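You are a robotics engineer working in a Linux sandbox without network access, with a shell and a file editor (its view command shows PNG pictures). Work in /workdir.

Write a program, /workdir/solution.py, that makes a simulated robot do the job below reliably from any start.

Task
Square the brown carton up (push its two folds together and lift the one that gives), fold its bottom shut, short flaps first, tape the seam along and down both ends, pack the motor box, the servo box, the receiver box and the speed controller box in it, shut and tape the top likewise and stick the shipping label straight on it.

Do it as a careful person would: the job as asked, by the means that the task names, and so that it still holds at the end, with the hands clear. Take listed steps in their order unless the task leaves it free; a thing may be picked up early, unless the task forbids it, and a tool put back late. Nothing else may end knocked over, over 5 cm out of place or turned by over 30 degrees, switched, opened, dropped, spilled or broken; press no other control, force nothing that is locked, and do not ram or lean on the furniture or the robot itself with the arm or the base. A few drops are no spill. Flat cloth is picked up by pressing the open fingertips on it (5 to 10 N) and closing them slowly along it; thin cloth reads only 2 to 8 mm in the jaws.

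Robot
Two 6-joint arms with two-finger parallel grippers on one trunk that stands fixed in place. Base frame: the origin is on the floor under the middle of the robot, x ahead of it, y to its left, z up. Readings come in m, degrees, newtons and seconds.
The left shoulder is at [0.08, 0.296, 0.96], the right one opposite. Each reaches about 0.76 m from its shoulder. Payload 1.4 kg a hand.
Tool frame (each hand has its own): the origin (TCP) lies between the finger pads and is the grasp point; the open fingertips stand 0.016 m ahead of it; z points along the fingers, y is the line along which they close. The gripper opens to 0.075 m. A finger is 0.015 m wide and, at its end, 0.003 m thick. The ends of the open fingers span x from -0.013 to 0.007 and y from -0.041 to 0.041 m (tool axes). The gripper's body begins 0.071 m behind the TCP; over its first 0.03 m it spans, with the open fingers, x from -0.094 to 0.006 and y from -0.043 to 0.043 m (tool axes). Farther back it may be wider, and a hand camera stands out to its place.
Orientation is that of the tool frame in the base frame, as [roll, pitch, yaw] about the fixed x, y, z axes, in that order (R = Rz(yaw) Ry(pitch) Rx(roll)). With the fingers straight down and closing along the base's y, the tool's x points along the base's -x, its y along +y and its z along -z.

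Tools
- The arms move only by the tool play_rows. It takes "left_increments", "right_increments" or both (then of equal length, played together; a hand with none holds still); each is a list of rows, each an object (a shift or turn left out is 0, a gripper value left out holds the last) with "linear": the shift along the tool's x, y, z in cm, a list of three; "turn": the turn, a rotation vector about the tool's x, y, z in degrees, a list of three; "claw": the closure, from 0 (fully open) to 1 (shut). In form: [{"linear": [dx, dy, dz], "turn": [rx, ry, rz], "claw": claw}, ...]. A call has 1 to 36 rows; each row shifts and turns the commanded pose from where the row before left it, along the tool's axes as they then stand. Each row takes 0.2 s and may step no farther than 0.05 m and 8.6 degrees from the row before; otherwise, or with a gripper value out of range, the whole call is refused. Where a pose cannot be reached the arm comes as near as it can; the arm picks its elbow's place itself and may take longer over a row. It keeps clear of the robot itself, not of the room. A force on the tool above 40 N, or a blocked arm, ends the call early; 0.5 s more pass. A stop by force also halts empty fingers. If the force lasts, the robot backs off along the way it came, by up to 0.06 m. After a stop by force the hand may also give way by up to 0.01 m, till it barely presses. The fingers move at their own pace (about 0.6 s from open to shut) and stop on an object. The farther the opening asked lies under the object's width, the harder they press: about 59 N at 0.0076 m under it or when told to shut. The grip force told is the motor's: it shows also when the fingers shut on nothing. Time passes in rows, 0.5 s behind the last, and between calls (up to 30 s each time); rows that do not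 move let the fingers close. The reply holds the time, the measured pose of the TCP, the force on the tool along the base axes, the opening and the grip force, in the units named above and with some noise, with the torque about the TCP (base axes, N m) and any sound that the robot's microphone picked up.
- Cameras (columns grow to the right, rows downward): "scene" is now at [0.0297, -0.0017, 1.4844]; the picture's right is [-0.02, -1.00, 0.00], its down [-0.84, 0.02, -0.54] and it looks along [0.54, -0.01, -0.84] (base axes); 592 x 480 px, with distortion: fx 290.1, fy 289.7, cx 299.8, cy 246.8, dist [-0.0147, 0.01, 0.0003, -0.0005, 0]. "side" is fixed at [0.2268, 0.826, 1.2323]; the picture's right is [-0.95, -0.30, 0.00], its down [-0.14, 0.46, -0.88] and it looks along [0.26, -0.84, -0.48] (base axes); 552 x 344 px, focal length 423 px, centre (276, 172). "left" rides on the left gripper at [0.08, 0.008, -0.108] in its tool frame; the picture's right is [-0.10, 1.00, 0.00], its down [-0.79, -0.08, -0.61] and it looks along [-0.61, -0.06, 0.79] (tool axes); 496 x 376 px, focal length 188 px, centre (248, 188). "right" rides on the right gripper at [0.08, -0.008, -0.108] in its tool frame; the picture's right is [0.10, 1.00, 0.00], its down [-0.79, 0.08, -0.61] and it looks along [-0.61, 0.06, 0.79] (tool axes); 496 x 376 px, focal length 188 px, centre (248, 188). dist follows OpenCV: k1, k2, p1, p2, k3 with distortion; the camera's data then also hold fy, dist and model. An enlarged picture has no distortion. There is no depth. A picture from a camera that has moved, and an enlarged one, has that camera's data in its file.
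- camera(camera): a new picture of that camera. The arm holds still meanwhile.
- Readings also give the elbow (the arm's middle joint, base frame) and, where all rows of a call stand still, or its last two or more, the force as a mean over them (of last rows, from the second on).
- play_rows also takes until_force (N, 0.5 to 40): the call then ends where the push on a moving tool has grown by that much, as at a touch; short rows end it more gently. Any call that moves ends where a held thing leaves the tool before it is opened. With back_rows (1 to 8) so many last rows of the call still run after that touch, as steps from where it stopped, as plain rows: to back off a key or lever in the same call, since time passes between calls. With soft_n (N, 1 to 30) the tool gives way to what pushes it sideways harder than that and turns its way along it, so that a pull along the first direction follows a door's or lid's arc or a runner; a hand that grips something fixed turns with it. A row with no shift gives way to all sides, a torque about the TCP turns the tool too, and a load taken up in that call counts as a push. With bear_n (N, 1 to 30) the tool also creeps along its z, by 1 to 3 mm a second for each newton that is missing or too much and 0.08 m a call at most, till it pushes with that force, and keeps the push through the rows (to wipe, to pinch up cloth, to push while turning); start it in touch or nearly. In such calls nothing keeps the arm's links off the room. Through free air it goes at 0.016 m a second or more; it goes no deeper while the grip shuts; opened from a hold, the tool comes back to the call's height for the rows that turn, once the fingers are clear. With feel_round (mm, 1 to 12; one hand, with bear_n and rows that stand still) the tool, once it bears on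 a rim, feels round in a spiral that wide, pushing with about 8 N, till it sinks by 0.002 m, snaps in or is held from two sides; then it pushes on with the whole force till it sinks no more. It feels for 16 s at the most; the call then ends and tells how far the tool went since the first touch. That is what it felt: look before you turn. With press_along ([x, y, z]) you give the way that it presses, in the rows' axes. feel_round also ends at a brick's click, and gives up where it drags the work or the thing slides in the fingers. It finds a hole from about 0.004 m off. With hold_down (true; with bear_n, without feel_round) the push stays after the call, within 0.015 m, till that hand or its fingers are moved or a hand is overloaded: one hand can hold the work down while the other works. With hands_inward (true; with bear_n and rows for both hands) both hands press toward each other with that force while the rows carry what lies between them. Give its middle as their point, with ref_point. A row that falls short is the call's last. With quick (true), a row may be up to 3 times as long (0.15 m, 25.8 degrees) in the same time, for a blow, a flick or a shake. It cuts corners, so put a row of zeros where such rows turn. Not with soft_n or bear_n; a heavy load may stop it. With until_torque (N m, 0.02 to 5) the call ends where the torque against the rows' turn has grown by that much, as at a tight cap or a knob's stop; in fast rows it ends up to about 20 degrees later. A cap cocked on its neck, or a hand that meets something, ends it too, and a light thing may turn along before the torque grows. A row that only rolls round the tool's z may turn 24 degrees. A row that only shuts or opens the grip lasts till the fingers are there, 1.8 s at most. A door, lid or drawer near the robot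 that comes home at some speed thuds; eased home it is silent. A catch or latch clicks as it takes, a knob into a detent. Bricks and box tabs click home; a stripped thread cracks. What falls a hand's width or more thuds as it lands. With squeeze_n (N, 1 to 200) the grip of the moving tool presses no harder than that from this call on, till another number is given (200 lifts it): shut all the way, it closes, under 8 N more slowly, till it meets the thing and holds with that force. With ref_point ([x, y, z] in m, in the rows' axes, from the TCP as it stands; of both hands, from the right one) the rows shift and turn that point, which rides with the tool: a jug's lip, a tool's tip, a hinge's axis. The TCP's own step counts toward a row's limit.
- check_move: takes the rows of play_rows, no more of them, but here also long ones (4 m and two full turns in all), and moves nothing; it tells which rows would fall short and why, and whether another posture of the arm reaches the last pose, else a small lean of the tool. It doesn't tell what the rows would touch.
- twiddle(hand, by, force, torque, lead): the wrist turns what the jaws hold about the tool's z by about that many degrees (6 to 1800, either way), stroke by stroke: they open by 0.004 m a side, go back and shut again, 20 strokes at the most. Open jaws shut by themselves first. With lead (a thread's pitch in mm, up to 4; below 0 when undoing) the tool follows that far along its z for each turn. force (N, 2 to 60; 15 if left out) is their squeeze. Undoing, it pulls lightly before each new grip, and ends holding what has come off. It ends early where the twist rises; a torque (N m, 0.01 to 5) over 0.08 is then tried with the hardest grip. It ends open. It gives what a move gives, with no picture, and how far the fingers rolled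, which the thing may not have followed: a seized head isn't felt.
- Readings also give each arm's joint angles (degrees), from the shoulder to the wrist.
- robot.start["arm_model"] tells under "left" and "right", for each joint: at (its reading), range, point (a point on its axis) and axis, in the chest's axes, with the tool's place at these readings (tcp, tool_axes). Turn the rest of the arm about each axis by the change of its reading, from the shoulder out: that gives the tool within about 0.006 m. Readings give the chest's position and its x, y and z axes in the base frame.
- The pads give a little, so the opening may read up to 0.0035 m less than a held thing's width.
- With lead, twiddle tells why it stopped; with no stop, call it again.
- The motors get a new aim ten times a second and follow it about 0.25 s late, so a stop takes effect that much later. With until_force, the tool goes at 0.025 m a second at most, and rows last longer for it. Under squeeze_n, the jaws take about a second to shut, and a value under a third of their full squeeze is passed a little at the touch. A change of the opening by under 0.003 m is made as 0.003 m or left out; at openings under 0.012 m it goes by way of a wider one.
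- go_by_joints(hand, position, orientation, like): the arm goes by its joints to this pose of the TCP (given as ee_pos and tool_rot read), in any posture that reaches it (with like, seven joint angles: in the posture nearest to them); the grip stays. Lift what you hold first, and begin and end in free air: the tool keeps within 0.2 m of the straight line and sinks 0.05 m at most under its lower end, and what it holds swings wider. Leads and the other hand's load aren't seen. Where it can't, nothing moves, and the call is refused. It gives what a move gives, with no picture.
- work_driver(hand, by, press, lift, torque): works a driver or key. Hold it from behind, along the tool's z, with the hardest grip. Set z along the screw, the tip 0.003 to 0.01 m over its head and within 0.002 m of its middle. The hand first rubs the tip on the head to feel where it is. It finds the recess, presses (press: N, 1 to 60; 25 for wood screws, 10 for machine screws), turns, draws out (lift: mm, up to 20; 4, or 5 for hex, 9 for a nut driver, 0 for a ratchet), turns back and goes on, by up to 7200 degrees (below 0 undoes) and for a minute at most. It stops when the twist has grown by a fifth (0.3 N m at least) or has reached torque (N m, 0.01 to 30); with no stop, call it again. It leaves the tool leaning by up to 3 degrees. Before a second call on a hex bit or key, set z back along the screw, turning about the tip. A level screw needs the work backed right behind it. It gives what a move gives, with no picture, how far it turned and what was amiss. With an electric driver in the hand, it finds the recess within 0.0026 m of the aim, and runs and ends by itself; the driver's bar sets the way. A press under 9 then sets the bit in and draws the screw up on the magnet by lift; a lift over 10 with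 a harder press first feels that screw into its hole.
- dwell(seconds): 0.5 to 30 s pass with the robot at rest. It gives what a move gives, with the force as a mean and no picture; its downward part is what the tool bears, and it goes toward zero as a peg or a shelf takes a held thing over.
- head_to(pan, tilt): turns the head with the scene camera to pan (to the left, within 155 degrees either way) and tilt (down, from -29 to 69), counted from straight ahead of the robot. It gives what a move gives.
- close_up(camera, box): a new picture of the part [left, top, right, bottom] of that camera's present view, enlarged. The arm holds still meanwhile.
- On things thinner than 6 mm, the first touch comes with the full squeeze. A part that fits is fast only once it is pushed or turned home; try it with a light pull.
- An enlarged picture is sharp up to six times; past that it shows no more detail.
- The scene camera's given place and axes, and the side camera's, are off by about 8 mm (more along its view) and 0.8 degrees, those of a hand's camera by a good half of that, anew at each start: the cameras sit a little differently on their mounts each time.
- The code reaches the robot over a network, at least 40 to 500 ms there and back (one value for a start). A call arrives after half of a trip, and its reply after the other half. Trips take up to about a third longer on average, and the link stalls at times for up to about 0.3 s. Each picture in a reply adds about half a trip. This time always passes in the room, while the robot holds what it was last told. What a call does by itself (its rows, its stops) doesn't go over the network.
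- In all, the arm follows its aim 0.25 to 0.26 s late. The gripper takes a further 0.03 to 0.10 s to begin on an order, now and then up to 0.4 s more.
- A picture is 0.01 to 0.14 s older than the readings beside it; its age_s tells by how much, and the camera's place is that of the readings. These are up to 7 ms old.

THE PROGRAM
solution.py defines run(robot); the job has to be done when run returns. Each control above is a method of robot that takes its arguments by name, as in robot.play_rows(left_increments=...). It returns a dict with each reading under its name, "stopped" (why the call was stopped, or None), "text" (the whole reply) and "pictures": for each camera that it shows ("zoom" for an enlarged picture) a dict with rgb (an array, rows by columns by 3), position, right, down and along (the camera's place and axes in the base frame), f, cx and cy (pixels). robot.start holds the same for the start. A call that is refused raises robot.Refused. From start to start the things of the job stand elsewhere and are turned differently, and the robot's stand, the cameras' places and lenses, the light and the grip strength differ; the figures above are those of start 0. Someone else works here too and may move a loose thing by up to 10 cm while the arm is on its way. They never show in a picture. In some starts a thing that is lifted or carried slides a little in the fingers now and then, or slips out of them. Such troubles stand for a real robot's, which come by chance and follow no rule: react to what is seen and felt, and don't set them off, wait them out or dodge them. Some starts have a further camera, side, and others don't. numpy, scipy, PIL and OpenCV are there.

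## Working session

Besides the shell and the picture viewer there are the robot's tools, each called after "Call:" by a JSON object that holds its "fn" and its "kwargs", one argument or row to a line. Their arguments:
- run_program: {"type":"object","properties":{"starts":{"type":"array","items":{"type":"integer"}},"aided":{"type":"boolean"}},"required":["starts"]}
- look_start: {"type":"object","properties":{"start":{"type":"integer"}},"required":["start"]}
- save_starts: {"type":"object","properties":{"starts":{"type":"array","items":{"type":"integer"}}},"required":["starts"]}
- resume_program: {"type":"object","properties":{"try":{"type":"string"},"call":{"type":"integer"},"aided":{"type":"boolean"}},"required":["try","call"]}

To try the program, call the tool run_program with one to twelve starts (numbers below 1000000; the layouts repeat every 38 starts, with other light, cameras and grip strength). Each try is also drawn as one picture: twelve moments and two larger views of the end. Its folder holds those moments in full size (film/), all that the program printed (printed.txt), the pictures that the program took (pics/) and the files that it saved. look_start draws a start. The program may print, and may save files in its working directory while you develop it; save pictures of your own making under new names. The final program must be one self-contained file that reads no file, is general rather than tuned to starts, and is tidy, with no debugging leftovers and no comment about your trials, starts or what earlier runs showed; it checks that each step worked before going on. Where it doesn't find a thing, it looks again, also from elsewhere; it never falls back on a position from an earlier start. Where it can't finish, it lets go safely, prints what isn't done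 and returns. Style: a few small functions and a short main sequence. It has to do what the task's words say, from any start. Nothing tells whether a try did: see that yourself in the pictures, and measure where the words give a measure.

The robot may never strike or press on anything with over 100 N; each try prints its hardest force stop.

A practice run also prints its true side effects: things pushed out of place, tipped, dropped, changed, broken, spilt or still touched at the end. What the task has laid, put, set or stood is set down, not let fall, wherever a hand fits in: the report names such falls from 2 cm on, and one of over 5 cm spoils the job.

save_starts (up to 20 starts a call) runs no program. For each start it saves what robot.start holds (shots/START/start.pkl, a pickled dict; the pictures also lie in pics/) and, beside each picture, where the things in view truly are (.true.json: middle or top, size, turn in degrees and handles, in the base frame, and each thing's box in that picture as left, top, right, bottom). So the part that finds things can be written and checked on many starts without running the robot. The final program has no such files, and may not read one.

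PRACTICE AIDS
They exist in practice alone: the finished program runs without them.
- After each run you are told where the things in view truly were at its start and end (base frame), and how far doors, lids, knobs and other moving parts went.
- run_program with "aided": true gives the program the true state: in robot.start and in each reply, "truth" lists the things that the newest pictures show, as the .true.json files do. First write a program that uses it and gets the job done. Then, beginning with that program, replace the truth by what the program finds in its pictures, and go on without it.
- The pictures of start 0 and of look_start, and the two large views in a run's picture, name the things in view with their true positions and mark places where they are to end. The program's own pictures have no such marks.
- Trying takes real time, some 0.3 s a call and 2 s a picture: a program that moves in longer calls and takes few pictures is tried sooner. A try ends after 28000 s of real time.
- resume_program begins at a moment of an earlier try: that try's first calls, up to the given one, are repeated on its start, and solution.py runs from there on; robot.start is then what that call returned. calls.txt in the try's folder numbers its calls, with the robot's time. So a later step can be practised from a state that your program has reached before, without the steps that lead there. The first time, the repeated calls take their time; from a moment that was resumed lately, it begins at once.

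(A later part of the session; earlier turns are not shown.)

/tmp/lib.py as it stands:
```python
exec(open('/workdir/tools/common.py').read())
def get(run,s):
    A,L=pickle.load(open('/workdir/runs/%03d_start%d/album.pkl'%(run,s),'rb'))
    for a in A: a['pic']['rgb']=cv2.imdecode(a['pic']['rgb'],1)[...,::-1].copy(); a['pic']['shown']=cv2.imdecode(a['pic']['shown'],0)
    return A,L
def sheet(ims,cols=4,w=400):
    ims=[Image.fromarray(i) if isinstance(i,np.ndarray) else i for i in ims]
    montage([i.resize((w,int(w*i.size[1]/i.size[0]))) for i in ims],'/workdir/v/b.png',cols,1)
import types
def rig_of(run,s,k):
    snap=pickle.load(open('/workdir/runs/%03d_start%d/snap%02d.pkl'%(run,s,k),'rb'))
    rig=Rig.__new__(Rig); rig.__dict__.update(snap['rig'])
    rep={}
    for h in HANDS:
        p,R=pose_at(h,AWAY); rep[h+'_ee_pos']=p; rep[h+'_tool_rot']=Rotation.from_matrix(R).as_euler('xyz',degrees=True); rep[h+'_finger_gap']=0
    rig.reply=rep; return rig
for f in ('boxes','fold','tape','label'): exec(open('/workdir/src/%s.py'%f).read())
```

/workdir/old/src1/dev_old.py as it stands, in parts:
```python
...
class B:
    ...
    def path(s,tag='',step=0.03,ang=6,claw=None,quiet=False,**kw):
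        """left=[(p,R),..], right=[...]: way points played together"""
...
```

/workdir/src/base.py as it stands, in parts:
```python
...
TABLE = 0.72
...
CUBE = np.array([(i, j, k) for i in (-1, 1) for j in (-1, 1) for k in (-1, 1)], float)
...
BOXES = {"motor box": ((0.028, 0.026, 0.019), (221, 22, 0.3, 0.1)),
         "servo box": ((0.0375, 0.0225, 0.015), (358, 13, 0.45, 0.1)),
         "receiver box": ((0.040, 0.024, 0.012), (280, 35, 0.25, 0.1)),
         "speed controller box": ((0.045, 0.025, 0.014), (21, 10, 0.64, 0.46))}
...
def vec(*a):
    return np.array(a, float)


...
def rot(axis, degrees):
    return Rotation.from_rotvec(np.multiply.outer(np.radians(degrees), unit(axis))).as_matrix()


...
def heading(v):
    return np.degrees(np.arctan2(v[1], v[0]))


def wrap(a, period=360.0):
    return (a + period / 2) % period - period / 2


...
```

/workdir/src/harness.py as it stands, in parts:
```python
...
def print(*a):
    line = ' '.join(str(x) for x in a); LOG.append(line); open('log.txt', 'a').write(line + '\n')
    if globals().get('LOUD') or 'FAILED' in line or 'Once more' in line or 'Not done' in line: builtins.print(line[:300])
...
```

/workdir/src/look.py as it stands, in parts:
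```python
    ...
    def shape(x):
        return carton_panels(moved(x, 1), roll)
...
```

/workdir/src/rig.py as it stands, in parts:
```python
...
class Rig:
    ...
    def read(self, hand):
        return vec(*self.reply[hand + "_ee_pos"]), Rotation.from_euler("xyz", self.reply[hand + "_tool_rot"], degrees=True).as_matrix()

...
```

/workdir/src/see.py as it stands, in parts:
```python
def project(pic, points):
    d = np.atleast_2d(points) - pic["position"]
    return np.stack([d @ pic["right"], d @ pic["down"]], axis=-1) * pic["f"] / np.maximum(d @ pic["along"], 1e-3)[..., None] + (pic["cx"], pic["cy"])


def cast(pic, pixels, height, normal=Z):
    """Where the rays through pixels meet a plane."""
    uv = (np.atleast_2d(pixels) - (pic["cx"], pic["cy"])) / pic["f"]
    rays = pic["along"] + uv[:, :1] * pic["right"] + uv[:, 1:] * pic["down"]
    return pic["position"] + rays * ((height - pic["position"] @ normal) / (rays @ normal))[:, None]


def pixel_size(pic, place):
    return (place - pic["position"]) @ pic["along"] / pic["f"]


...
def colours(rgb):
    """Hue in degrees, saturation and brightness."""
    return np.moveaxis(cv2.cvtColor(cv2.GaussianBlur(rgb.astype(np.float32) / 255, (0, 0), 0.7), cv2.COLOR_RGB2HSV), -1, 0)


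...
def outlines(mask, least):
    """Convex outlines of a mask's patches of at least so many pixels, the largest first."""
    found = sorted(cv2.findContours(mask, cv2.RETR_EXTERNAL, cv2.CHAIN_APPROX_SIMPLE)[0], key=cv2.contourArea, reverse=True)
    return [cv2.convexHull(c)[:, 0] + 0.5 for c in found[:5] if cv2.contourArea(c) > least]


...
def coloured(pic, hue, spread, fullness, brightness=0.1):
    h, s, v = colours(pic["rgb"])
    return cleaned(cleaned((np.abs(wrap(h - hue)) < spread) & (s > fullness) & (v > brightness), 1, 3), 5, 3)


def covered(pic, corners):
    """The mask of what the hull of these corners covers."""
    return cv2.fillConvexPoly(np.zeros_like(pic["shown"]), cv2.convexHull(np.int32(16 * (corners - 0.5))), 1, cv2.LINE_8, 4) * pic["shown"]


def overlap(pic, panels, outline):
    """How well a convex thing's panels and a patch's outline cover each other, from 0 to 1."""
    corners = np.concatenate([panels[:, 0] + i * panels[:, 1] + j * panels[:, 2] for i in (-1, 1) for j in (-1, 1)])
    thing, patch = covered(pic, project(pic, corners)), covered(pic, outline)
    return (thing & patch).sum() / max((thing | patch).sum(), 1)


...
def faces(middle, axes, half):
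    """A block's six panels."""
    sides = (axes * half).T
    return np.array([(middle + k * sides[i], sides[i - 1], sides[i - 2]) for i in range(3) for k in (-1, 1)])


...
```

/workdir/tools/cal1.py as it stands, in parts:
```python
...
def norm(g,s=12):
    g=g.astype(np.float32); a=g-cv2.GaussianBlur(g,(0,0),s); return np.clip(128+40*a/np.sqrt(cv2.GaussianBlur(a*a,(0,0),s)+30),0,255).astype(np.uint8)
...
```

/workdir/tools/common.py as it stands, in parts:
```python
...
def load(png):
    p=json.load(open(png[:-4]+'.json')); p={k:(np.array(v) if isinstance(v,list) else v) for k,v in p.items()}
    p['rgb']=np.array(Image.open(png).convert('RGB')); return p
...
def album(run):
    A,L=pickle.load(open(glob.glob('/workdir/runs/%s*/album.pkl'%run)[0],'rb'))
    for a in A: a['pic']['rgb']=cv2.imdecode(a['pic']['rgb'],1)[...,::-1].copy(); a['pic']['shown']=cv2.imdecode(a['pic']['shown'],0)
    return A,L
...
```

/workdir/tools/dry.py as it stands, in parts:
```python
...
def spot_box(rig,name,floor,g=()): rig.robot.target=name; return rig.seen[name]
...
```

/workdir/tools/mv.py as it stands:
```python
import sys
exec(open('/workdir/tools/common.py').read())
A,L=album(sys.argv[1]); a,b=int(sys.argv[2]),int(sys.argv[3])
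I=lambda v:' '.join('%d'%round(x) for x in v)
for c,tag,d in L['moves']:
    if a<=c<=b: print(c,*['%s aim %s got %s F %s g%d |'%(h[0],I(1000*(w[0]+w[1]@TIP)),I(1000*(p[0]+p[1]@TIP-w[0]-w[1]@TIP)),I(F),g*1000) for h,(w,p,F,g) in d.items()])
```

```bash
cd /workdir; sed -n 1,22p runs/120_start9/log.txt | cut -c1-170; sed -n 1,12p runs/120_start11/log.txt | cut -c1-170;  python3 -c "
exec(open('/tmp/lib.py').read())
A,L=get(120,9); B=[a for a in A if a['tag']=='clear_table' and a['camera']!='scene' and a['pic']['rgb'].shape[1]!=496]+[a for a in A if a['tag']=='pack' and a['camera']!='scene' and a['pic']['rgb'].shape[1]!=496]; print([(i,a['call'],a['tag']) for i,a in enumerate(B)]); sheet([a['pic']['rgb'] for a in B][:24],6,260)"
```

```text
== 1 get_ready done: call 124, clock 213, cpu 32
   #146 note servo box [ 0.411 -0.385  0.735] [  54. -169.  -58.] -13
   #151 note speed controller box [0.6152 0.1313 0.734 ] [-5. -2.  0.] 0
   #155 note speed controller box [0.6152 0.1313 0.734 ] [-5. -2.  0.] 0
   #169 note receiver box [ 0.291 -0.37   0.732] [-224. -173.  -60.] 53
Once more, since the speed controller box has been moved.
   #191 note speed controller box [0.6152 0.1313 0.734 ] [-5. -2.  0.] 0
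Once more, since the speed controller box has been moved.
   #200 note speed controller box [0.6152 0.1313 0.734 ] [-5. -2.  0.] 0
   #204 note speed controller box [0.6152 0.1313 0.734 ] [-5. -2.  0.] 0
Once more, since the speed controller box is not in the fingers.
Once more, since the speed controller box is not in the fingers.
Once more, since the speed controller box has been moved.
   #262 slide speed controller box 0.01 8 0 0
   #267 note speed controller box [ 0.291 -0.25   0.734] [-328. -383.  -55.] 72
== 2 clear_table done: call 273, clock 473, cpu 39
== 3 lay_straight done: call 281, clock 503, cpu 2
   #282 carton r0 425 42 90 2 |  s0.17 err 0 -1 0 0 ?
   #283 carton r0 425 42 90 2 |  s0.17 err 0 -1 0 0 ?
   #302 carton r0 424 126 84 92 |  s0.10 err 2 1 0 0 ?
== 4 square_up done: call 302, clock 571, cpu 5
   #303 carton r0 423 125 84 92 |  s0.10 err 1 0 0 0 ?
== 1 get_ready done: call 122, clock 194, cpu 32
   #126 note speed controller box [ 0.6109 -0.1209  0.734 ] [-5.  1.  0.] 0
   #130 note speed controller box [ 0.6106 -0.121   0.734 ] [-5.  1.  0.] 0
   #144 note motor box [ 0.366 -0.34   0.739] [-17. -88. -61.] 80
   #149 note speed controller box [ 0.6106 -0.121   0.734 ] [-5.  1.  0.] 0
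   #153 note speed controller box [ 0.6109 -0.1209  0.734 ] [-5.  1.  0.] 0
Once more, since the servo box is not in the fingers.
   #167 note speed controller box [ 0.6106 -0.121   0.734 ] [-5.  1.  0.] 0
   #171 note speed controller box [ 0.6106 -0.121   0.734 ] [-5.  1.  0.] 0
   #185 note servo box [ 0.291 -0.37   0.735] [ -45. -166.  -61.] -80
   #190 note speed controller box [ 0.6106 -0.121   0.734 ] [-5.  1.  0.] 0
   #194 note speed controller box [ 0.6109 -0.1209  0.734 ] [-5.  1.  0.] 0
[]Traceback (most recent call last):
  File "<string>", line 3, in <module>
    A,L=get(120,9); B=[a for a in A if a['tag']=='clear_table' and a['camera']!='scene' and a['pic']['rgb'].shape[1]!=496]+[a for a in A if a['tag']=='pack' and a['camera']!='scene' and a['pic']['rgb'].shape[1]!=496]; print([(i,a['call'],a['tag']) for i,a in enumerate(B)]); sheet([a['pic']['rgb'] for a in B][:24],6,260)
                                                                                                                                                                                                                                                                                   ~~~~~^^^^^^^^^^^^^^^^^^^^^^^^^^^^^^^^^^^^^^^^^
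  File "<string>", line 8, in sheet
  File "/workdir/tools/montage.py", line 7, in montage
    w=max(i.width for i in ims);h=max(i.height for i in ims)
ValueError: max() iterable argument is empty
```

View /workdir/v/b.png

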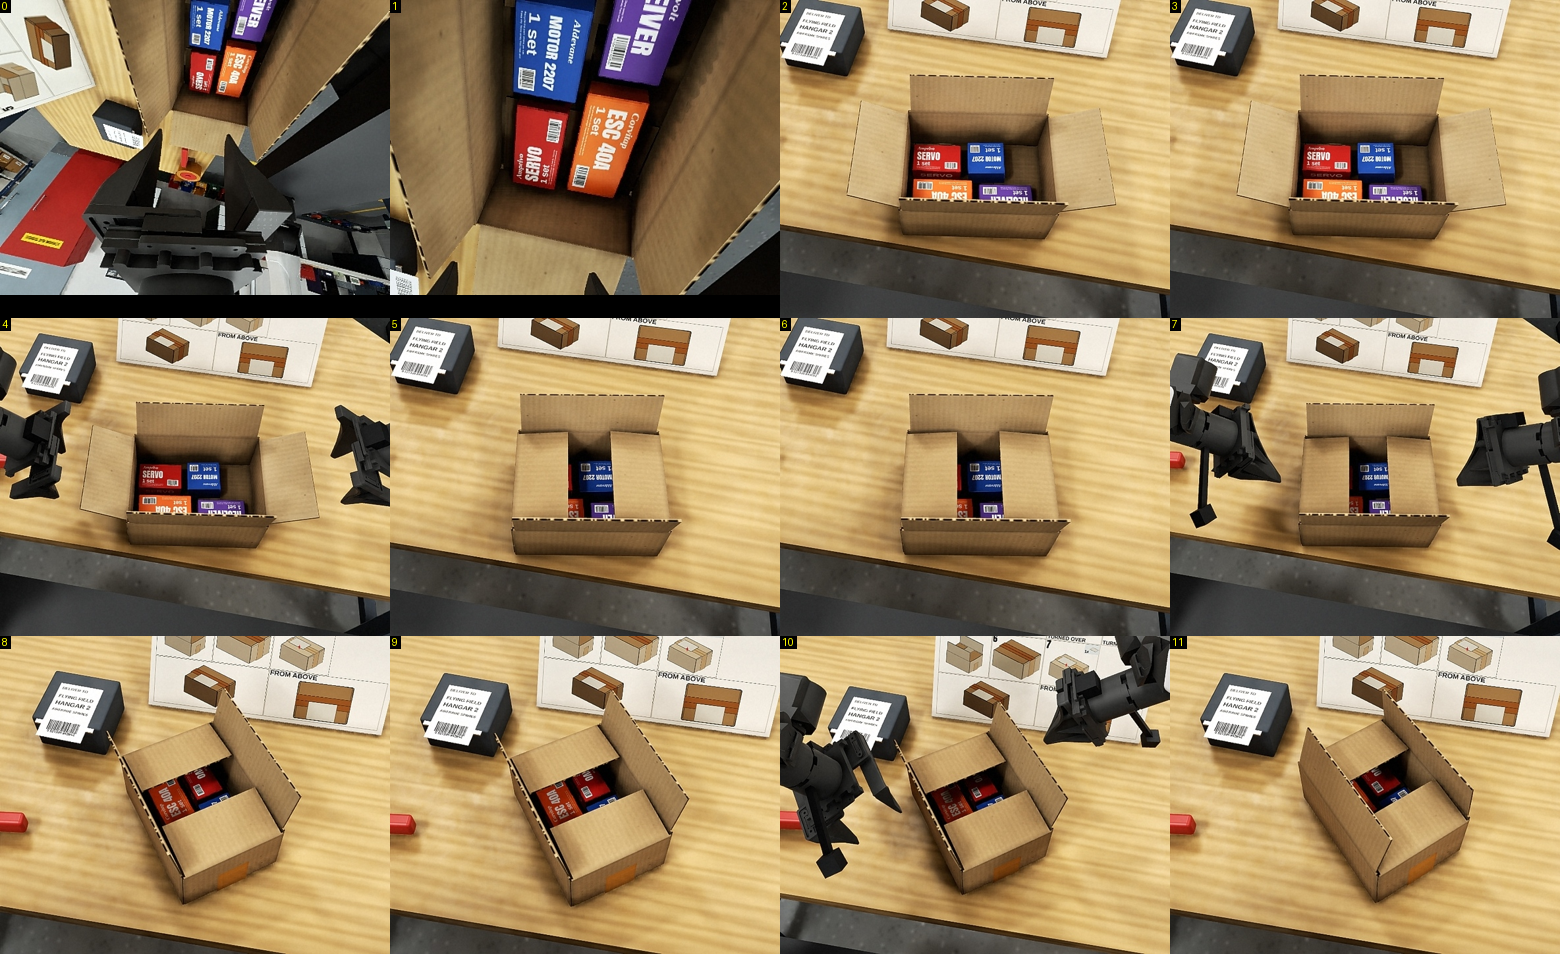

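```bash
cd /workdir; cat src/see.py
```

```text
def project(pic, points):
    d = np.atleast_2d(points) - pic["position"]
    return np.stack([d @ pic["right"], d @ pic["down"]], axis=-1) * pic["f"] / np.maximum(d @ pic["along"], 1e-3)[..., None] + (pic["cx"], pic["cy"])


def cast(pic, pixels, height, normal=Z):
    """Where the rays through pixels meet a plane."""
    uv = (np.atleast_2d(pixels) - (pic["cx"], pic["cy"])) / pic["f"]
    rays = pic["along"] + uv[:, :1] * pic["right"] + uv[:, 1:] * pic["down"]
    return pic["position"] + rays * ((height - pic["position"] @ normal) / (rays @ normal))[:, None]


def pixel_size(pic, place):
    return (place - pic["position"]) @ pic["along"] / pic["f"]


def frame_round(pic, place, half):
    """The part of a picture (left, top, right, bottom) that shows this much to each side of a place."""
    size, middle = vec(*pic["rgb"].shape[1::-1]), project(pic, place)[0]
    reach = half / pixel_size(pic, place) * vec(1, 0.85)
    return np.r_[np.clip(middle - reach, 0, size - 16), np.clip(middle + reach, 16, size)].astype(int)


def cropped(pic, place, half):
    left, top, right, bottom = frame_round(pic, place, half)
    return dict(pic, cx=pic["cx"] - left, cy=pic["cy"] - top, **{key: pic[key][top:bottom, left:right] for key in ("rgb", "shown")})


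def colours(rgb):
    """Hue in degrees, saturation and brightness."""
    return np.moveaxis(cv2.cvtColor(cv2.GaussianBlur(rgb.astype(np.float32) / 255, (0, 0), 0.7), cv2.COLOR_RGB2HSV), -1, 0)


def cleaned(mask, close, cut):
    mask = cv2.morphologyEx(mask.astype(np.uint8), cv2.MORPH_CLOSE, cv2.getStructuringElement(cv2.MORPH_ELLIPSE, (int(close) | 1,) * 2))
    return cv2.morphologyEx(mask, cv2.MORPH_OPEN, cv2.getStructuringElement(cv2.MORPH_ELLIPSE, (int(cut) | 1,) * 2))


def outlines(mask, least):
    """Convex outlines of a mask's patches of at least so many pixels, the largest first."""
    found = sorted(cv2.findContours(mask, cv2.RETR_EXTERNAL, cv2.CHAIN_APPROX_SIMPLE)[0], key=cv2.contourArea, reverse=True)
    return [cv2.convexHull(c)[:, 0] + 0.5 for c in found[:5] if cv2.contourArea(c) > least]


def whole(pic, outline):
    """Whether a patch stays clear of the picture's borders."""
    return outline.min() > 2 and (outline.max(axis=0) < vec(*pic["shown"].shape[::-1]) - 2).all()


def coloured(pic, hue, spread, fullness, brightness=0.1):
    h, s, v = colours(pic["rgb"])
    return cleaned(cleaned((np.abs(wrap(h - hue)) < spread) & (s > fullness) & (v > brightness), 1, 3), 5, 3)


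def covered(pic, corners):
    """The mask of what the hull of these corners covers."""
    return cv2.fillConvexPoly(np.zeros_like(pic["shown"]), cv2.convexHull(np.int32(16 * (corners - 0.5))), 1, cv2.LINE_8, 4) * pic["shown"]


def overlap(pic, panels, outline):
    """How well a convex thing's panels and a patch's outline cover each other, from 0 to 1."""
    corners = np.concatenate([panels[:, 0] + i * panels[:, 1] + j * panels[:, 2] for i in (-1, 1) for j in (-1, 1)])
    thing, patch = covered(pic, project(pic, corners)), covered(pic, outline)
    return (thing & patch).sum() / max((thing | patch).sum(), 1)


class Edges:
    """A picture's edges by direction, to which things made of flat panels (middle and two half sides) are fitted."""

    def __init__(self, pic, place):
        self.pic, mm = pic, 0.001 / pixel_size(pic, place)

        def blurred(image, width):
            return cv2.GaussianBlur(image, (0, 0), max(width * mm, 0.6))
        logs = np.log(blurred(pic["rgb"].astype(np.float32), 0.9) + 15) @ np.float32([(0, 0, 1.5), (1, -2, -1.5), (0, 2, 0)])
        down, right = np.gradient((logs - blurred(logs, 4)) * np.float32(mm), axis=(0, 1))
        a, b = (down * down - right * right).sum(axis=2), (2 * down * right).sum(axis=2)
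        scale = cv2.dilate(np.hypot(a, b), np.ones((int(5 * mm) | 1,) * 2)) + FAINT ** 2
        lines = [np.float32(np.maximum(a * cosd(2 * t) - b * sind(2 * t), 0) / scale) for t in range(0, 180, 15)]
        shown = cv2.erode(pic["shown"], np.ones((3, 3)))
        self.maps = [np.array([(np.hypot(1, width) * (blurred(m, width) - blurred(m, 9)) - UNSEEN) * shown for m in lines], np.float32) for width in (3.2, 1.7, 0.8)]

    def samples(self, panels, step=0.01):
        """Points on the panels' visible edges, and the piece of edge that each stands for."""
        middles, u, v = np.moveaxis(panels, 1, 0)
        starts, sides = np.concatenate([middles - u - v, middles - u + v] + [middles - u - v, middles + u - v]), 2 * np.concatenate([u, u, v, v])
        counts = np.ceil(np.linalg.norm(sides, axis=1) / step - 1e-6).astype(int)
        pieces = np.repeat(sides / counts[:, None], counts, axis=0)
        points = np.repeat(starts, counts, axis=0) + pieces * np.concatenate([np.arange(n) + 0.5 for n in counts])[:, None]
        normals, rays = np.cross(u, v), self.pic["position"] - points
        rays /= np.linalg.norm(rays, axis=1)[:, None]
        depth = ((middles * normals).sum(axis=1) - points @ normals.T) / (rays @ normals.T + 1e-12)
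        inside = [np.abs(points @ w.T + depth * (rays @ w.T) - (middles * w).sum(axis=1)) < (w * w).sum(axis=1) for w in (u, v)]
        seen = ~((depth > 0.0015) & inside[0] & inside[1]).any(axis=1)
        return points[seen], pieces[seen]

    def strokes(self, points, pieces, level):
        """The direction class and the length in the picture of each piece, shared among pieces that cover each other."""
        uv, size = project(self.pic, points), pixel_size(self.pic, points.mean(axis=0))
        run = (project(self.pic, points + pieces) - uv) @ (1, 1j) + 1e-6
        pairs = cKDTree(uv).query_pairs(np.abs(run).max(), output_type="ndarray")
        i, j = np.vstack([pairs, pairs[:, ::-1]]).T
        apart = (uv[i] - uv[j]) @ (1, 1j) * np.abs(run[j]) / run[j]
        cover = np.exp(-(apart.imag * size / (0.005, 0.0035, 0.003)[level]) ** 2) * np.maximum(1 - np.abs(apart.real / run[j]), 0) * np.cos(np.angle(run[i] / run[j])) ** 16
        return np.rint(np.angle(run, deg=True) / 15).astype(int) % 12, np.abs(run) * size / (1 + np.bincount(i, cover, len(run)))

    def support(self, points, pieces, level, shifts):
        """The length of edge that the picture bears out, less what it does not, for each shift."""
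        way, lengths = self.strokes(points, pieces, level)
        u, v = np.moveaxis(project(self.pic, points + shifts[:, None]).astype(int), -1, 0)
        maps = self.maps[level]
        inside = (u >= 0) & (u < maps.shape[2]) & (v >= 0) & (v < maps.shape[1])
        return (maps[way, v * inside, u * inside] * inside) @ lengths

    def slide(self, shape, x, reach, step, yaws, level):
        """Poses near x (place, yaw, further values) with their support, the best first."""
        line = np.arange(-int(reach / step), int(reach / step) + 1) * step
        shifts = np.stack(np.meshgrid(line, line, 0), axis=-1).reshape(-1, 3)
        found = []
        for yaw in yaws:
            turned = np.r_[x[:2], x[2] + yaw, x[3:]]
            scores = self.support(*self.samples(shape(turned), (0.02, 0.01, 0.006)[level]), level, shifts)
            found.append((scores.max(), np.r_[x[:2] + shifts[scores.argmax(), :2], turned[2:]]))
        return sorted(found, key=lambda f: -f[0])

    def fit(self, shape, starts, reach, turn, free=()):
        """The values that fit shape(x) best, their support and its share of the edges. free: index and trial values."""
        grain = np.degrees(0.014 / np.linalg.norm(np.ptp(self.samples(shape(starts[0]))[0], axis=0)))
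        found = []
        for _, x in [best for x in starts for best in self.slide(shape, x, reach, 0.005, np.arange(-turn, turn + grain, grain), 0)[:3 - (len(starts) > 1)]]:
            for level, step in ((1, 0.0025), (1, 0.0015), (2, 0.0007)):
                for index, values in free:
                    trials = [np.r_[x[:index], value, x[index + 1:]] for value in values if step > 0.002 or abs(value - x[index]) < 13]
                    x = max((self.slide(shape, trial, 3.1 * step, step, [0], level)[0] for trial in trials), key=lambda f: f[0])[1]
                score, x = self.slide(shape, x, 3.1 * step, step, np.linspace(-1, 1, 7) * grain * step / 0.0025, level)[0]
            found.append((score, x))
        score, x = max(found, key=lambda f: f[0])
        return x, score, score / self.strokes(*self.samples(shape(x)), 2)[1].sum()


def faces(middle, axes, half):
    """A block's six panels."""
    sides = (axes * half).T
    return np.array([(middle + k * sides[i], sides[i - 1], sides[i - 2]) for i in range(3) for k in (-1, 1)])


def spot_table(pic):
    """The table's front, right and left edges, and the block that the leaning instruction card takes up."""
    xs, ys = np.arange(0.14, 0.95, 0.004), np.arange(-0.7, 0.85, 0.004)
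    uv = project(pic, np.stack(np.meshgrid(xs, ys, TABLE, indexing="ij"), axis=-1)[:, :, 0]).astype(np.float32) - 0.5
    h, s, v = colours(cv2.remap(pic["rgb"], uv, None, cv2.INTER_LINEAR))
    wood = (np.abs(h - 38) < 18) & (s > 0.22)
    light = np.median(v[wood & (v > 0.3)])
    wood = cleaned(wood & (v > 0.55 * light), 3, 9)
    front = np.median(xs[wood[:, np.abs(ys - 0.1) < 0.4].argmax(axis=0)])
    rows = wood[(xs > front + 0.02) & (xs < front + 0.25)]
    right, left = np.percentile(ys[rows.argmax(axis=1)], 40), np.percentile(ys[::-1][rows[:, ::-1].argmax(axis=1)], 60)
    paper = cleaned((s < 0.2) & (v > 0.75 * light) & (xs > front + 0.3)[:, None] & (ys > right), 3, 5)
    for outline in outlines(paper, 1500)[:1]:
        hull = np.column_stack([xs[0] + 0.004 * outline[:, 1], ys[0] + 0.004 * outline[:, 0], 0 * outline[:, 0]])
        hull = hull[np.argsort(hull[:, 1])]
        yaw = min(np.arange(-25, 26.0), key=lambda t: -(hull - hull.mean(axis=0)).dot(rot(Z, t)[:, 0]).min())
        axes = rot(Z, yaw)
        local = hull @ axes
        foot = local[local[:, 0] < local[:, 0].min() + 0.03]
        middle = axes @ vec(foot[:, 0].min() + 0.075, (foot[:, 1].min() + foot[:, 1].max()) / 2, TABLE + 0.12)
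        return (front, right, left), (middle, axes @ rot(Y, 31), vec(0.012, np.ptp(foot[:, 1]) / 2 + 0.01, 0.15))


def spot_box(pic, name, floor=TABLE, guesses=()):
    """A box as a block, its x axis along the longer level side, whichever face it lies on."""
    half, colour = BOXES[name]
    _, s, v = colours(pic["rgb"])
    found = [(0.06, None)]
    for outline in outlines(coloured(pic, *colour), 60):
        patch = covered(pic, outline) > 0
        printed = (patch & (s < 0.35) & (v > 0.45)).sum() > 0.02 * patch.sum()
        middle = cast(pic, (outline.min(axis=0) + outline.max(axis=0)) / 2, floor + half[2])[0]
        if not (printed and (guesses or whole(pic, outline)) and 0.0012 < cv2.contourArea(np.float32(outline)) * pixel_size(pic, middle) ** 2 < 0.011):
            continue
        edges = Edges(cropped(pic, middle, 0.09), middle)
        for order, doubt in (((0, 1, 2), 1), ((0, 2, 1), 0.7), ((1, 2, 0), 0.7)):
            sizes = vec(*half)[list(order)]

            def block(x):
                return vec(x[0], x[1], floor + sizes[2]), rot(Z, x[2]), sizes
            x, _, share = edges.fit(lambda x: faces(*block(x)), [vec(*place[:2], 0) for place in (middle, *guesses)], 0.016, 90)
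            found.append((doubt * share * overlap(pic, faces(*block(x)), outline), block(x)))
    return max(found, key=lambda f: f[0])[1]


def spot_slide(pic, name, block):
    """How far along its length a held box lies from a block, if it lies that way at all."""
    (middle, axes, half), pic = block, dict(pic, shown=np.ones_like(pic["shown"]))
    fits = [(overlap(pic, faces(middle + by * axes[:, 0], axes, half), outline), by)
            for outline in outlines(coloured(pic, *BOXES[name][1]), 200) for by in np.arange(-0.06, 0.061, 0.002)]
    return max(fits + [(0.5, None)], key=lambda f: f[0])[1]


def spot_label(pic, height=FEEDER_TOP):
    """The label's middle and its axes, x along its length and away from the robot."""
    _, s, v = colours(pic["rgb"])
    paper = (s < 0.2) & (v > 0.6 * np.percentile(v * (s < 0.2), 99.7))
    mm = 0.001 / np.clip(pixel_size(pic, cast(pic, vec(*v.shape[::-1]) / 2, height)[0]), 0.0002, 0.003)

    def sheet(x):
        return np.array([(vec(x[0], x[1], height), *(rot(Z, x[2]) * LABEL).T[:2])])
    for outline in outlines(cleaned(paper, 7 * mm, 14 * mm), 3000 * mm * mm):
        rim = cast(pic, outline, height)
        if whole(pic, outline) and 0.006 < cv2.contourArea(np.float32(rim[:, :2])) < 0.011:
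            middle = (rim.min(axis=0) + rim.max(axis=0)) / 2
            x = Edges(cropped(pic, middle, 0.11), middle).fit(sheet, [vec(*middle[:2], 0)], 0.016, 90)[0]
            place, axes = sheet(x)[0, 0], rot(Z, wrap(x[2], 180))
            beside = covered(pic, project(pic, place + CUBE * (0.035, 0.05, 0) @ axes.T)) > covered(pic, project(pic, place + CUBE * (0.06, 0.043, 0) @ axes.T))
            if overlap(pic, sheet(x), outline) > 0.75 and paper[beside].sum() < 0.15 * beside.sum():
                return place, axes


def spot_gun(pic):
    """The roller's place and the axes of the tape gun as it lies on its side, from its red hub and handle."""
    red = coloured(pic, 0, 13, 0.4)
    for outline in outlines(red, 100):
        rim = np.float32(cast(pic, outline, TABLE + 0.058)[:, :2] * 1000)
        hub, radius = cv2.minEnclosingCircle(rim)
        hub = vec(hub[0] / 1000, hub[1] / 1000, TABLE + 0.029)
        spokes = cast(pic, np.argwhere(red)[:, ::-1] + 0.5, hub[2]) - hub
        handle = spokes[np.abs(np.linalg.norm(spokes, axis=1) - 0.15) < 0.022]
        if abs(radius - 35) < 4 and cv2.contourArea(rim) > 2.7 * radius ** 2 and len(handle) * pixel_size(pic, hub) ** 2 > 0.0005:
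            axes = rot(Z, heading(-np.median(handle, axis=0)) - 10.8)
            return hub - axes @ HUB_PLACE, axes


def spot_handle(pic, gun):
    """The tape gun's pose from the outline of its red handle in a close picture, if that lies about where it is expected."""
    offset, half = GUN_BLOCKS[1]
    middle = gun[0] + gun[1] @ offset

    def moved(x):
        return middle + vec(x[0], x[1], 0) / 400, gun[1] @ rot(Z, x[2])

    def misfit(x, patch):
        place, axes = moved(x)
        bar = cv2.convexHull(np.float32(project(pic, place + (CUBE * half) @ axes.T)))
        common = cv2.intersectConvexConvex(bar, patch)[0]
        return -common / (cv2.contourArea(bar) + cv2.contourArea(patch) - common)
    for outline in outlines(coloured(pic, 0, 9, 0.4), 300):
        fits = [minimize(misfit, start, (np.float32(outline),), "Nelder-Mead", options={"initial_simplex": start + 2 * np.eye(4, 3)})
                for start in 5.0 * CUBE[::2] * (1, 1, 0)]
        best = min(fits, key=lambda fit: fit.fun)
        if best.fun < -0.75 and np.abs(best.x).max() < 14:
            place, axes = moved(best.x)
            return place - axes @ offset, axes


def spot_fingertips(pic, pose, gap, reach):
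    """The pixels of the two fingertips, dark against the table, within this many millimetres of where the pose has them."""
    rgb = cv2.GaussianBlur(pic["rgb"], (0, 0), 0.8).astype(np.float32)
    dark = np.clip((200 - 3 * rgb.max(axis=2) + 2 * rgb.min(axis=2)) / 80, 0, 1)
    mm = 0.001 / pixel_size(pic, pose[0])
    r, n, slack = int(20 * mm), int(reach * mm), int(2.5 * mm)
    tips, scores = [], []
    for side in (-1, 1):
        uv = project(pic, pose[0] + ((FINGER + gap / 2 * Y) * (1, side, 1)) @ pose[1].T)
        tip = uv[:4].mean(axis=0)
        shape = cv2.fillConvexPoly(np.zeros((2 * r + 1,) * 2, np.uint8), cv2.convexHull(np.int32(16 * (uv - tip + r))), 255, cv2.LINE_AA, 4)
        near = np.exp(-(np.hypot(*np.mgrid[-r:r + 1, -r:r + 1]) / 0.7 / np.linalg.norm(uv[4:].mean(axis=0) - tip)) ** 4)
        rim = np.float32((shape - cv2.GaussianBlur(np.float32(shape), (0, 0), 1.5 * mm)) * near)
        rim /= np.where(rim > 0, rim[rim > 0].sum(), -rim[rim < 0].sum())
        scores.append(cv2.matchTemplate(cv2.getRectSubPix(dark, (2 * (r + n) + 1,) * 2, tuple(tip - 0.5)), rim, cv2.TM_CCORR))
        tips.append(tip)
    grid = np.stack(np.meshgrid(*[np.arange(-n, n + 1)] * 2), axis=-1)
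    both = grid.reshape(-1, 2)[sum(cv2.dilate(score, np.ones((2 * slack + 1,) * 2)) for score in scores).argmax()]
    scores = [score * (np.abs(grid - both).max(axis=-1) <= slack) for score in scores]
    if min(score.max() for score in scores) > 0.45:
        return np.array([tip + np.average(grid, (0, 1), np.maximum(score - 0.93 * score.max(), 0)) for tip, score in zip(tips, scores)])
```

```bash
cd /workdir; python3 -c "
exec(open('/tmp/lib.py').read())
A,L=get(120,9); B=[a for a in A if a['tag'] in('clear_table',) and a['camera']!='scene' and a['pic']['f']>200][2:]+[a for a in A if a['tag']=='pack' and a['camera']!='scene' and a['pic']['f']>200]; print([(i,a['call'],a['camera']) for i,a in enumerate(B)]); sheet([a['pic']['rgb'] for a in B][:24],6,260)
for a in B[:6]:
    t=a['truth'].get('speed controller box'); f=spot_box(a['pic'],'speed controller box',TABLE,[vec(*t['centre'])]); print(a['call'],t['centre'],t['yaw'],f and (f[0],heading(f[1][:,0])))
"; python3 tools/mv.py 120_start9 178 262 | cut -c1-100
```

```text
[(0, 181, 'right'), (1, 194, 'right'), (2, 207, 'right'), (3, 225, 'right'), (4, 243, 'right'), (5, 256, 'right'), (6, 485, 'right'), (7, 493, 'right'), (8, 496, 'right'), (9, 504, 'right'), (10, 519, 'right'), (11, 535, 'right'), (12, 538, 'right'), (13, 546, 'right'), (14, 562, 'right'), (15, 565, 'right'), (16, 572, 'right'), (17, 592, 'right'), (18, 595, 'right'), (19, 603, 'right'), (20, 619, 'right')]
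181 [0.62, 0.133, 0.734] -2.0 None
194 [0.62, 0.133, 0.734] -2.0 None
207 [0.62, 0.133, 0.734] -2.0 None
225 [0.62, 0.133, 0.734] -2.0 None
243 [0.623, 0.133, 0.734] 0.0 (array([0.598, 0.108, 0.734]), -90.10024020846225)
256 [0.623, 0.133, 0.734] 0.0 (array([0.6126, 0.1345, 0.734 ]), -0.38525363474706564)
179 r aim 591 126 781 got -4 0 4 F -14 -11 2 g74 |
183 r aim 82 -546 1004 got -2 -2 -2 F 0 0 2 g74 |
192 r aim 591 126 781 got 0 0 0 F -12 -11 2 g74 |
196 r aim 82 -546 1004 got 1 -2 -2 F 1 -6 2 g74 |
205 r aim 591 126 781 got 0 0 1 F 2 0 0 g74 |
208 r aim 571 105 773 got 0 0 -3 F 9 8 -3 g74 |
209 r aim 571 105 776 got 0 0 -2 F 0 0 -1 g74 |
210 r aim 571 105 736 got 0 -1 1 F -4 -3 2 g74 |
211 r aim 571 105 736 got -1 -1 -1 F -9 -8 1 g0 |
212 r aim 571 105 736 got -1 -1 0 F 1 1 0 g20 |
213 r aim 553 96 782 got -2 -2 0 F 6 5 -2 g20 |
214 r aim 82 -546 1004 got -2 -3 -1 F 0 -3 2 g20 |
223 r aim 591 126 780 got -1 -2 2 F -4 -3 2 g74 |
226 r aim 573 105 773 got -1 0 1 F 10 8 -3 g74 |
227 r aim 574 104 772 got -1 0 0 F 5 4 -1 g74 |
228 r aim 574 104 732 got 0 0 1 F -4 -2 2 g74 |
229 r aim 574 104 732 got 0 0 0 F -3 -2 0 g0 |
230 r aim 574 104 732 got 0 0 0 F -1 -2 0 g20 |
231 r aim 555 96 778 got -1 0 -1 F 6 4 -1 g20 |
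232 r aim 82 -546 1004 got 0 -1 0 F 0 -1 -1 g20 |
241 r aim 595 125 781 got -2 0 2 F -11 -10 2 g74 |
245 r aim 82 -546 1004 got 3 -2 2 F 0 -4 3 g74 |
254 r aim 595 130 778 got -3 -1 2 F -2 -2 0 g74 |
257 r aim 588 135 773 got -2 -1 2 F 3 4 -1 g74 |
258 r aim 589 135 771 got -1 0 3 F -7 -6 0 g74 |
259 r aim 589 135 731 got -1 0 3 F -2 -2 2 g74 |
260 r aim 589 135 731 got -1 0 1 F -1 0 0 g51 |
261 r aim 588 135 793 got -2 -1 -4 F 3 3 -4 g51 |
```

View /workdir/v/b.png

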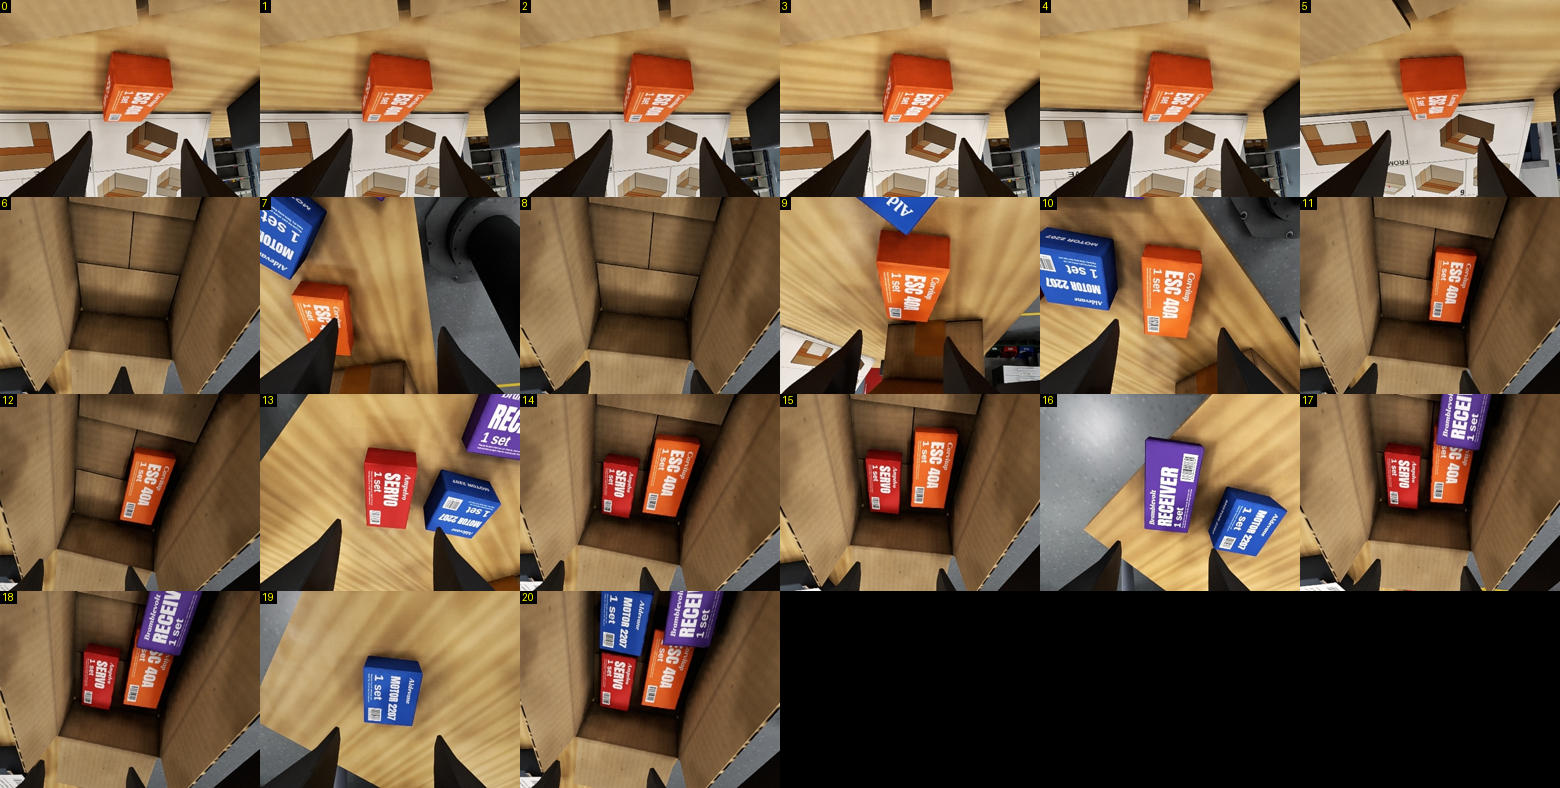

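```bash
cd /workdir; cat > /tmp/mkbox.py <<'EOF'
exec(open('/tmp/lib.py').read())
import os
S=[]
for d in sorted(glob.glob('/workdir/runs/*_start*')):
    run,s=int(os.path.basename(d)[:3]),int(d.split('start')[1])
    if run not in (100,109,110,120) or not os.path.exists(d+'/album.pkl'): continue
    A,L=pickle.load(open(d+'/album.pkl','rb')); seen=set()
    for a in A:
        if a['tag'] not in('clear_table','pack') or a['pic']['f']<200: continue
        p=a['pic']; h,w=cv2.imdecode(p['shown'],0).shape
        c=[(np.linalg.norm(project(p,vec(*a['truth'][n]['centre']))[0]-(w/2,h/2))/w,n) for n in BOXES if n in a['truth'] and a['truth'][n]['centre'][2]<0.7395 and abs(a['truth'][n]['centre'][2]-TABLE-BOXES[n][0][2])<0.002]
        if not c: continue
        r,n=min(c); t=a['truth'][n]
        if r>(0.06 if a['camera']=='scene' else 0.25): continue
        key=(n,a['camera'],tuple(np.round(t['centre'],2)),tuple(np.round(p['position'],2)))
        if key in seen: continue
        seen.add(key); S.append((run,s,a['call'],a['camera'],n,t['centre'],t['yaw'],p))
print(len(S),sum(x[3]=='scene' for x in S)); pickle.dump(S,open('/workdir/v/boxset.pkl','wb'))
EOF
python3 /tmp/mkbox.py; cat > /tmp/evbox.py <<'EOF'
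exec(open('/tmp/lib.py').read())
import time,multiprocessing as mp
S=pickle.load(open('/workdir/v/boxset.pkl','rb'))
def dec(p): return dict(p,rgb=cv2.imdecode(p['rgb'],1)[...,::-1].copy(),shown=cv2.imdecode(p['shown'],0))
def one(i):
    run,s,call,cam,n,c,yaw,p=S[i]; t0=time.process_time(); g=np.random.default_rng(i).normal(0,0.005,3)*(1,1,0)
    f=spot_box(dec(p),n,TABLE,[] if cam=='scene' else [vec(*c)+g])
    return (np.linalg.norm(f[0]-c)*1000,abs(wrap(heading(f[1][:,0])-yaw,180))) if f else (999,999), time.process_time()-t0
if __name__=='__main__':
    with mp.Pool(2) as P: R=P.map(one,range(len(S)),4)
    E=np.array([r[0] for r in R]); head=np.array([x[3]=='scene' for x in S])
    for m in (head,~head): print(m.sum(),'median',np.median(E[m],0),'90%',np.percentile(E[m],90,0),'cpu',np.mean([r[1] for r,k in zip(R,m) if k]))
    for i in np.where((E[:,0]>11)|(E[:,1]>6))[0]: print(i,*S[i][:5],E[i].round())
EOF
time python3 /tmp/evbox.py
```

```text
412 226
226 median [2.7507 0.4461] 90% [5.2826 1.1475] cpu 0.32681290109734523
186 median [3.1025 0.6252] 90% [ 6.336 88.934] cpu 0.4679680572365594
4 100 0 133 right motor box [ 6. 90.]
27 100 10 134 right motor box [ 3. 90.]
32 100 2 131 right motor box [ 5. 89.]
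41 100 3 136 right motor box [ 4. 89.]
58 100 3 741 right receiver box [18.  1.]
67 100 4 134 right motor box [ 9. 90.]
79 100 5 133 right motor box [ 3. 90.]
114 100 8 132 right motor box [ 4. 90.]
136 109 0 134 right motor box [ 4. 90.]
154 109 1 477 right receiver box [12.  2.]
168 109 3 137 right motor box [ 4. 90.]
176 109 3 514 right receiver box [17.  0.]
179 109 3 557 right motor box [ 2. 89.]
184 109 5 137 right motor box [ 5. 89.]
209 110 0 134 right motor box [ 5. 89.]
220 110 0 540 right motor box [ 4. 89.]
241 110 12 183 right receiver box [11.  2.]
245 110 13 124 scene motor box [ 5. 89.]
253 110 14 133 right motor box [ 5. 89.]
266 110 14 610 right motor box [ 5. 89.]
268 110 2 130 right motor box [ 5. 89.]
280 110 2 518 right motor box [ 6. 90.]
315 120 10 133 right motor box [ 3. 89.]
322 120 10 460 right motor box [ 3. 90.]
353 120 13 125 scene motor box [ 6. 89.]
375 120 15 467 right motor box [ 2. 89.]
380 120 4 136 right motor box [ 9. 90.]
402 120 9 181 right speed controller box [999. 999.]
403 120 9 194 right speed controller box [999. 999.]
404 120 9 243 right speed controller box [35. 90.]
real	1m22.357s
user	2m38.030s
sys	0m3.882s
```

```bash
cd /workdir; cat > /tmp/t.py <<'EOF'
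exec(open('/tmp/evbox.py').read().split("if __name__")[0])
ims=[]
for i in (402,403,404,58,176):
    run,s,call,cam,n,c,yaw,p=S[i]; pic=dec(p); half,colour=BOXES[n]; _,sa,v=colours(pic['rgb'])
    m=coloured(pic,*colour); im=pic['rgb'].copy()
    for o in outlines(m,60):
        patch=covered(pic,o)>0; middle=cast(pic,(o.min(0)+o.max(0))/2,TABLE+half[2])[0]
        blk=(vec(*c),rot(Z,yaw),vec(*half))
        print(i,(patch&(sa<0.35)&(v>0.45)).sum()/patch.sum(),cv2.contourArea(np.float32(o))*pixel_size(pic,middle)**2,middle-c,overlap(pic,faces(*blk),o))
        cv2.polylines(im,[np.int32(o)],True,(0,0,255),1)
    for u,w in project(pic,vec(*c)+(CUBE*half)@rot(Z,yaw).T): cv2.circle(im,(int(u),int(w)),3,(0,255,0),-1)
    ims.append(im)
sheet(ims,3,500)
EOF
python3 /tmp/t.py
```

```text
402 0.08626622396619378 0.003457273463547031 [-0.0316 -0.002   0.    ] 0.7472897826209066
402 0.15470643056849953 0.0024848926919422945 [ 0.2391 -0.1769  0.    ] 0.0
402 0.2966226138032305 0.002403478721170968 [0.4264 0.1685 0.    ] 0.0
402 0.0 0.001282184267872675 [-0.852  -0.1328  0.    ] 0.0
402 0.0 6.8037888403058705e-06 [-0.071  -0.0196  0.    ] 0.0
403 0.09194013824575532 0.0032672447864579212 [-0.0276 -0.0017  0.    ] 0.8177979258523257
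403 0.1425012456402591 0.0024766807875715446 [ 0.2519 -0.18    0.    ] 0.0
403 0.0 7.519938982896611e-05 [-0.0719 -0.0027  0.    ] 0.0
403 0.0 0.001274287822701271 [-0.7298 -0.1281  0.    ] 0.0
403 0.2722602739726027 0.0023888881945876616 [0.4687 0.1849 0.    ] 0.0
404 0.0871559633027523 0.0034994385051455097 [-0.0315 -0.005   0.    ] 0.7201630434782609
404 0.13121080559575493 0.002233184837220159 [ 0.233  -0.1665  0.    ] 0.0
404 0.2802197802197802 0.0026124785210121944 [0.4228 0.1767 0.    ] 0.0
404 0.0 0.000880987432874758 [-0.8369 -0.1469  0.    ] 0.0
58 0.30269424895144664 0.0034903565509204733 [-0.0076 -0.0119  0.    ] 0.867524075012671
176 0.3170469075980887 0.0035463121990454037 [-0.0075 -0.012   0.    ] 0.8764677399830529
```

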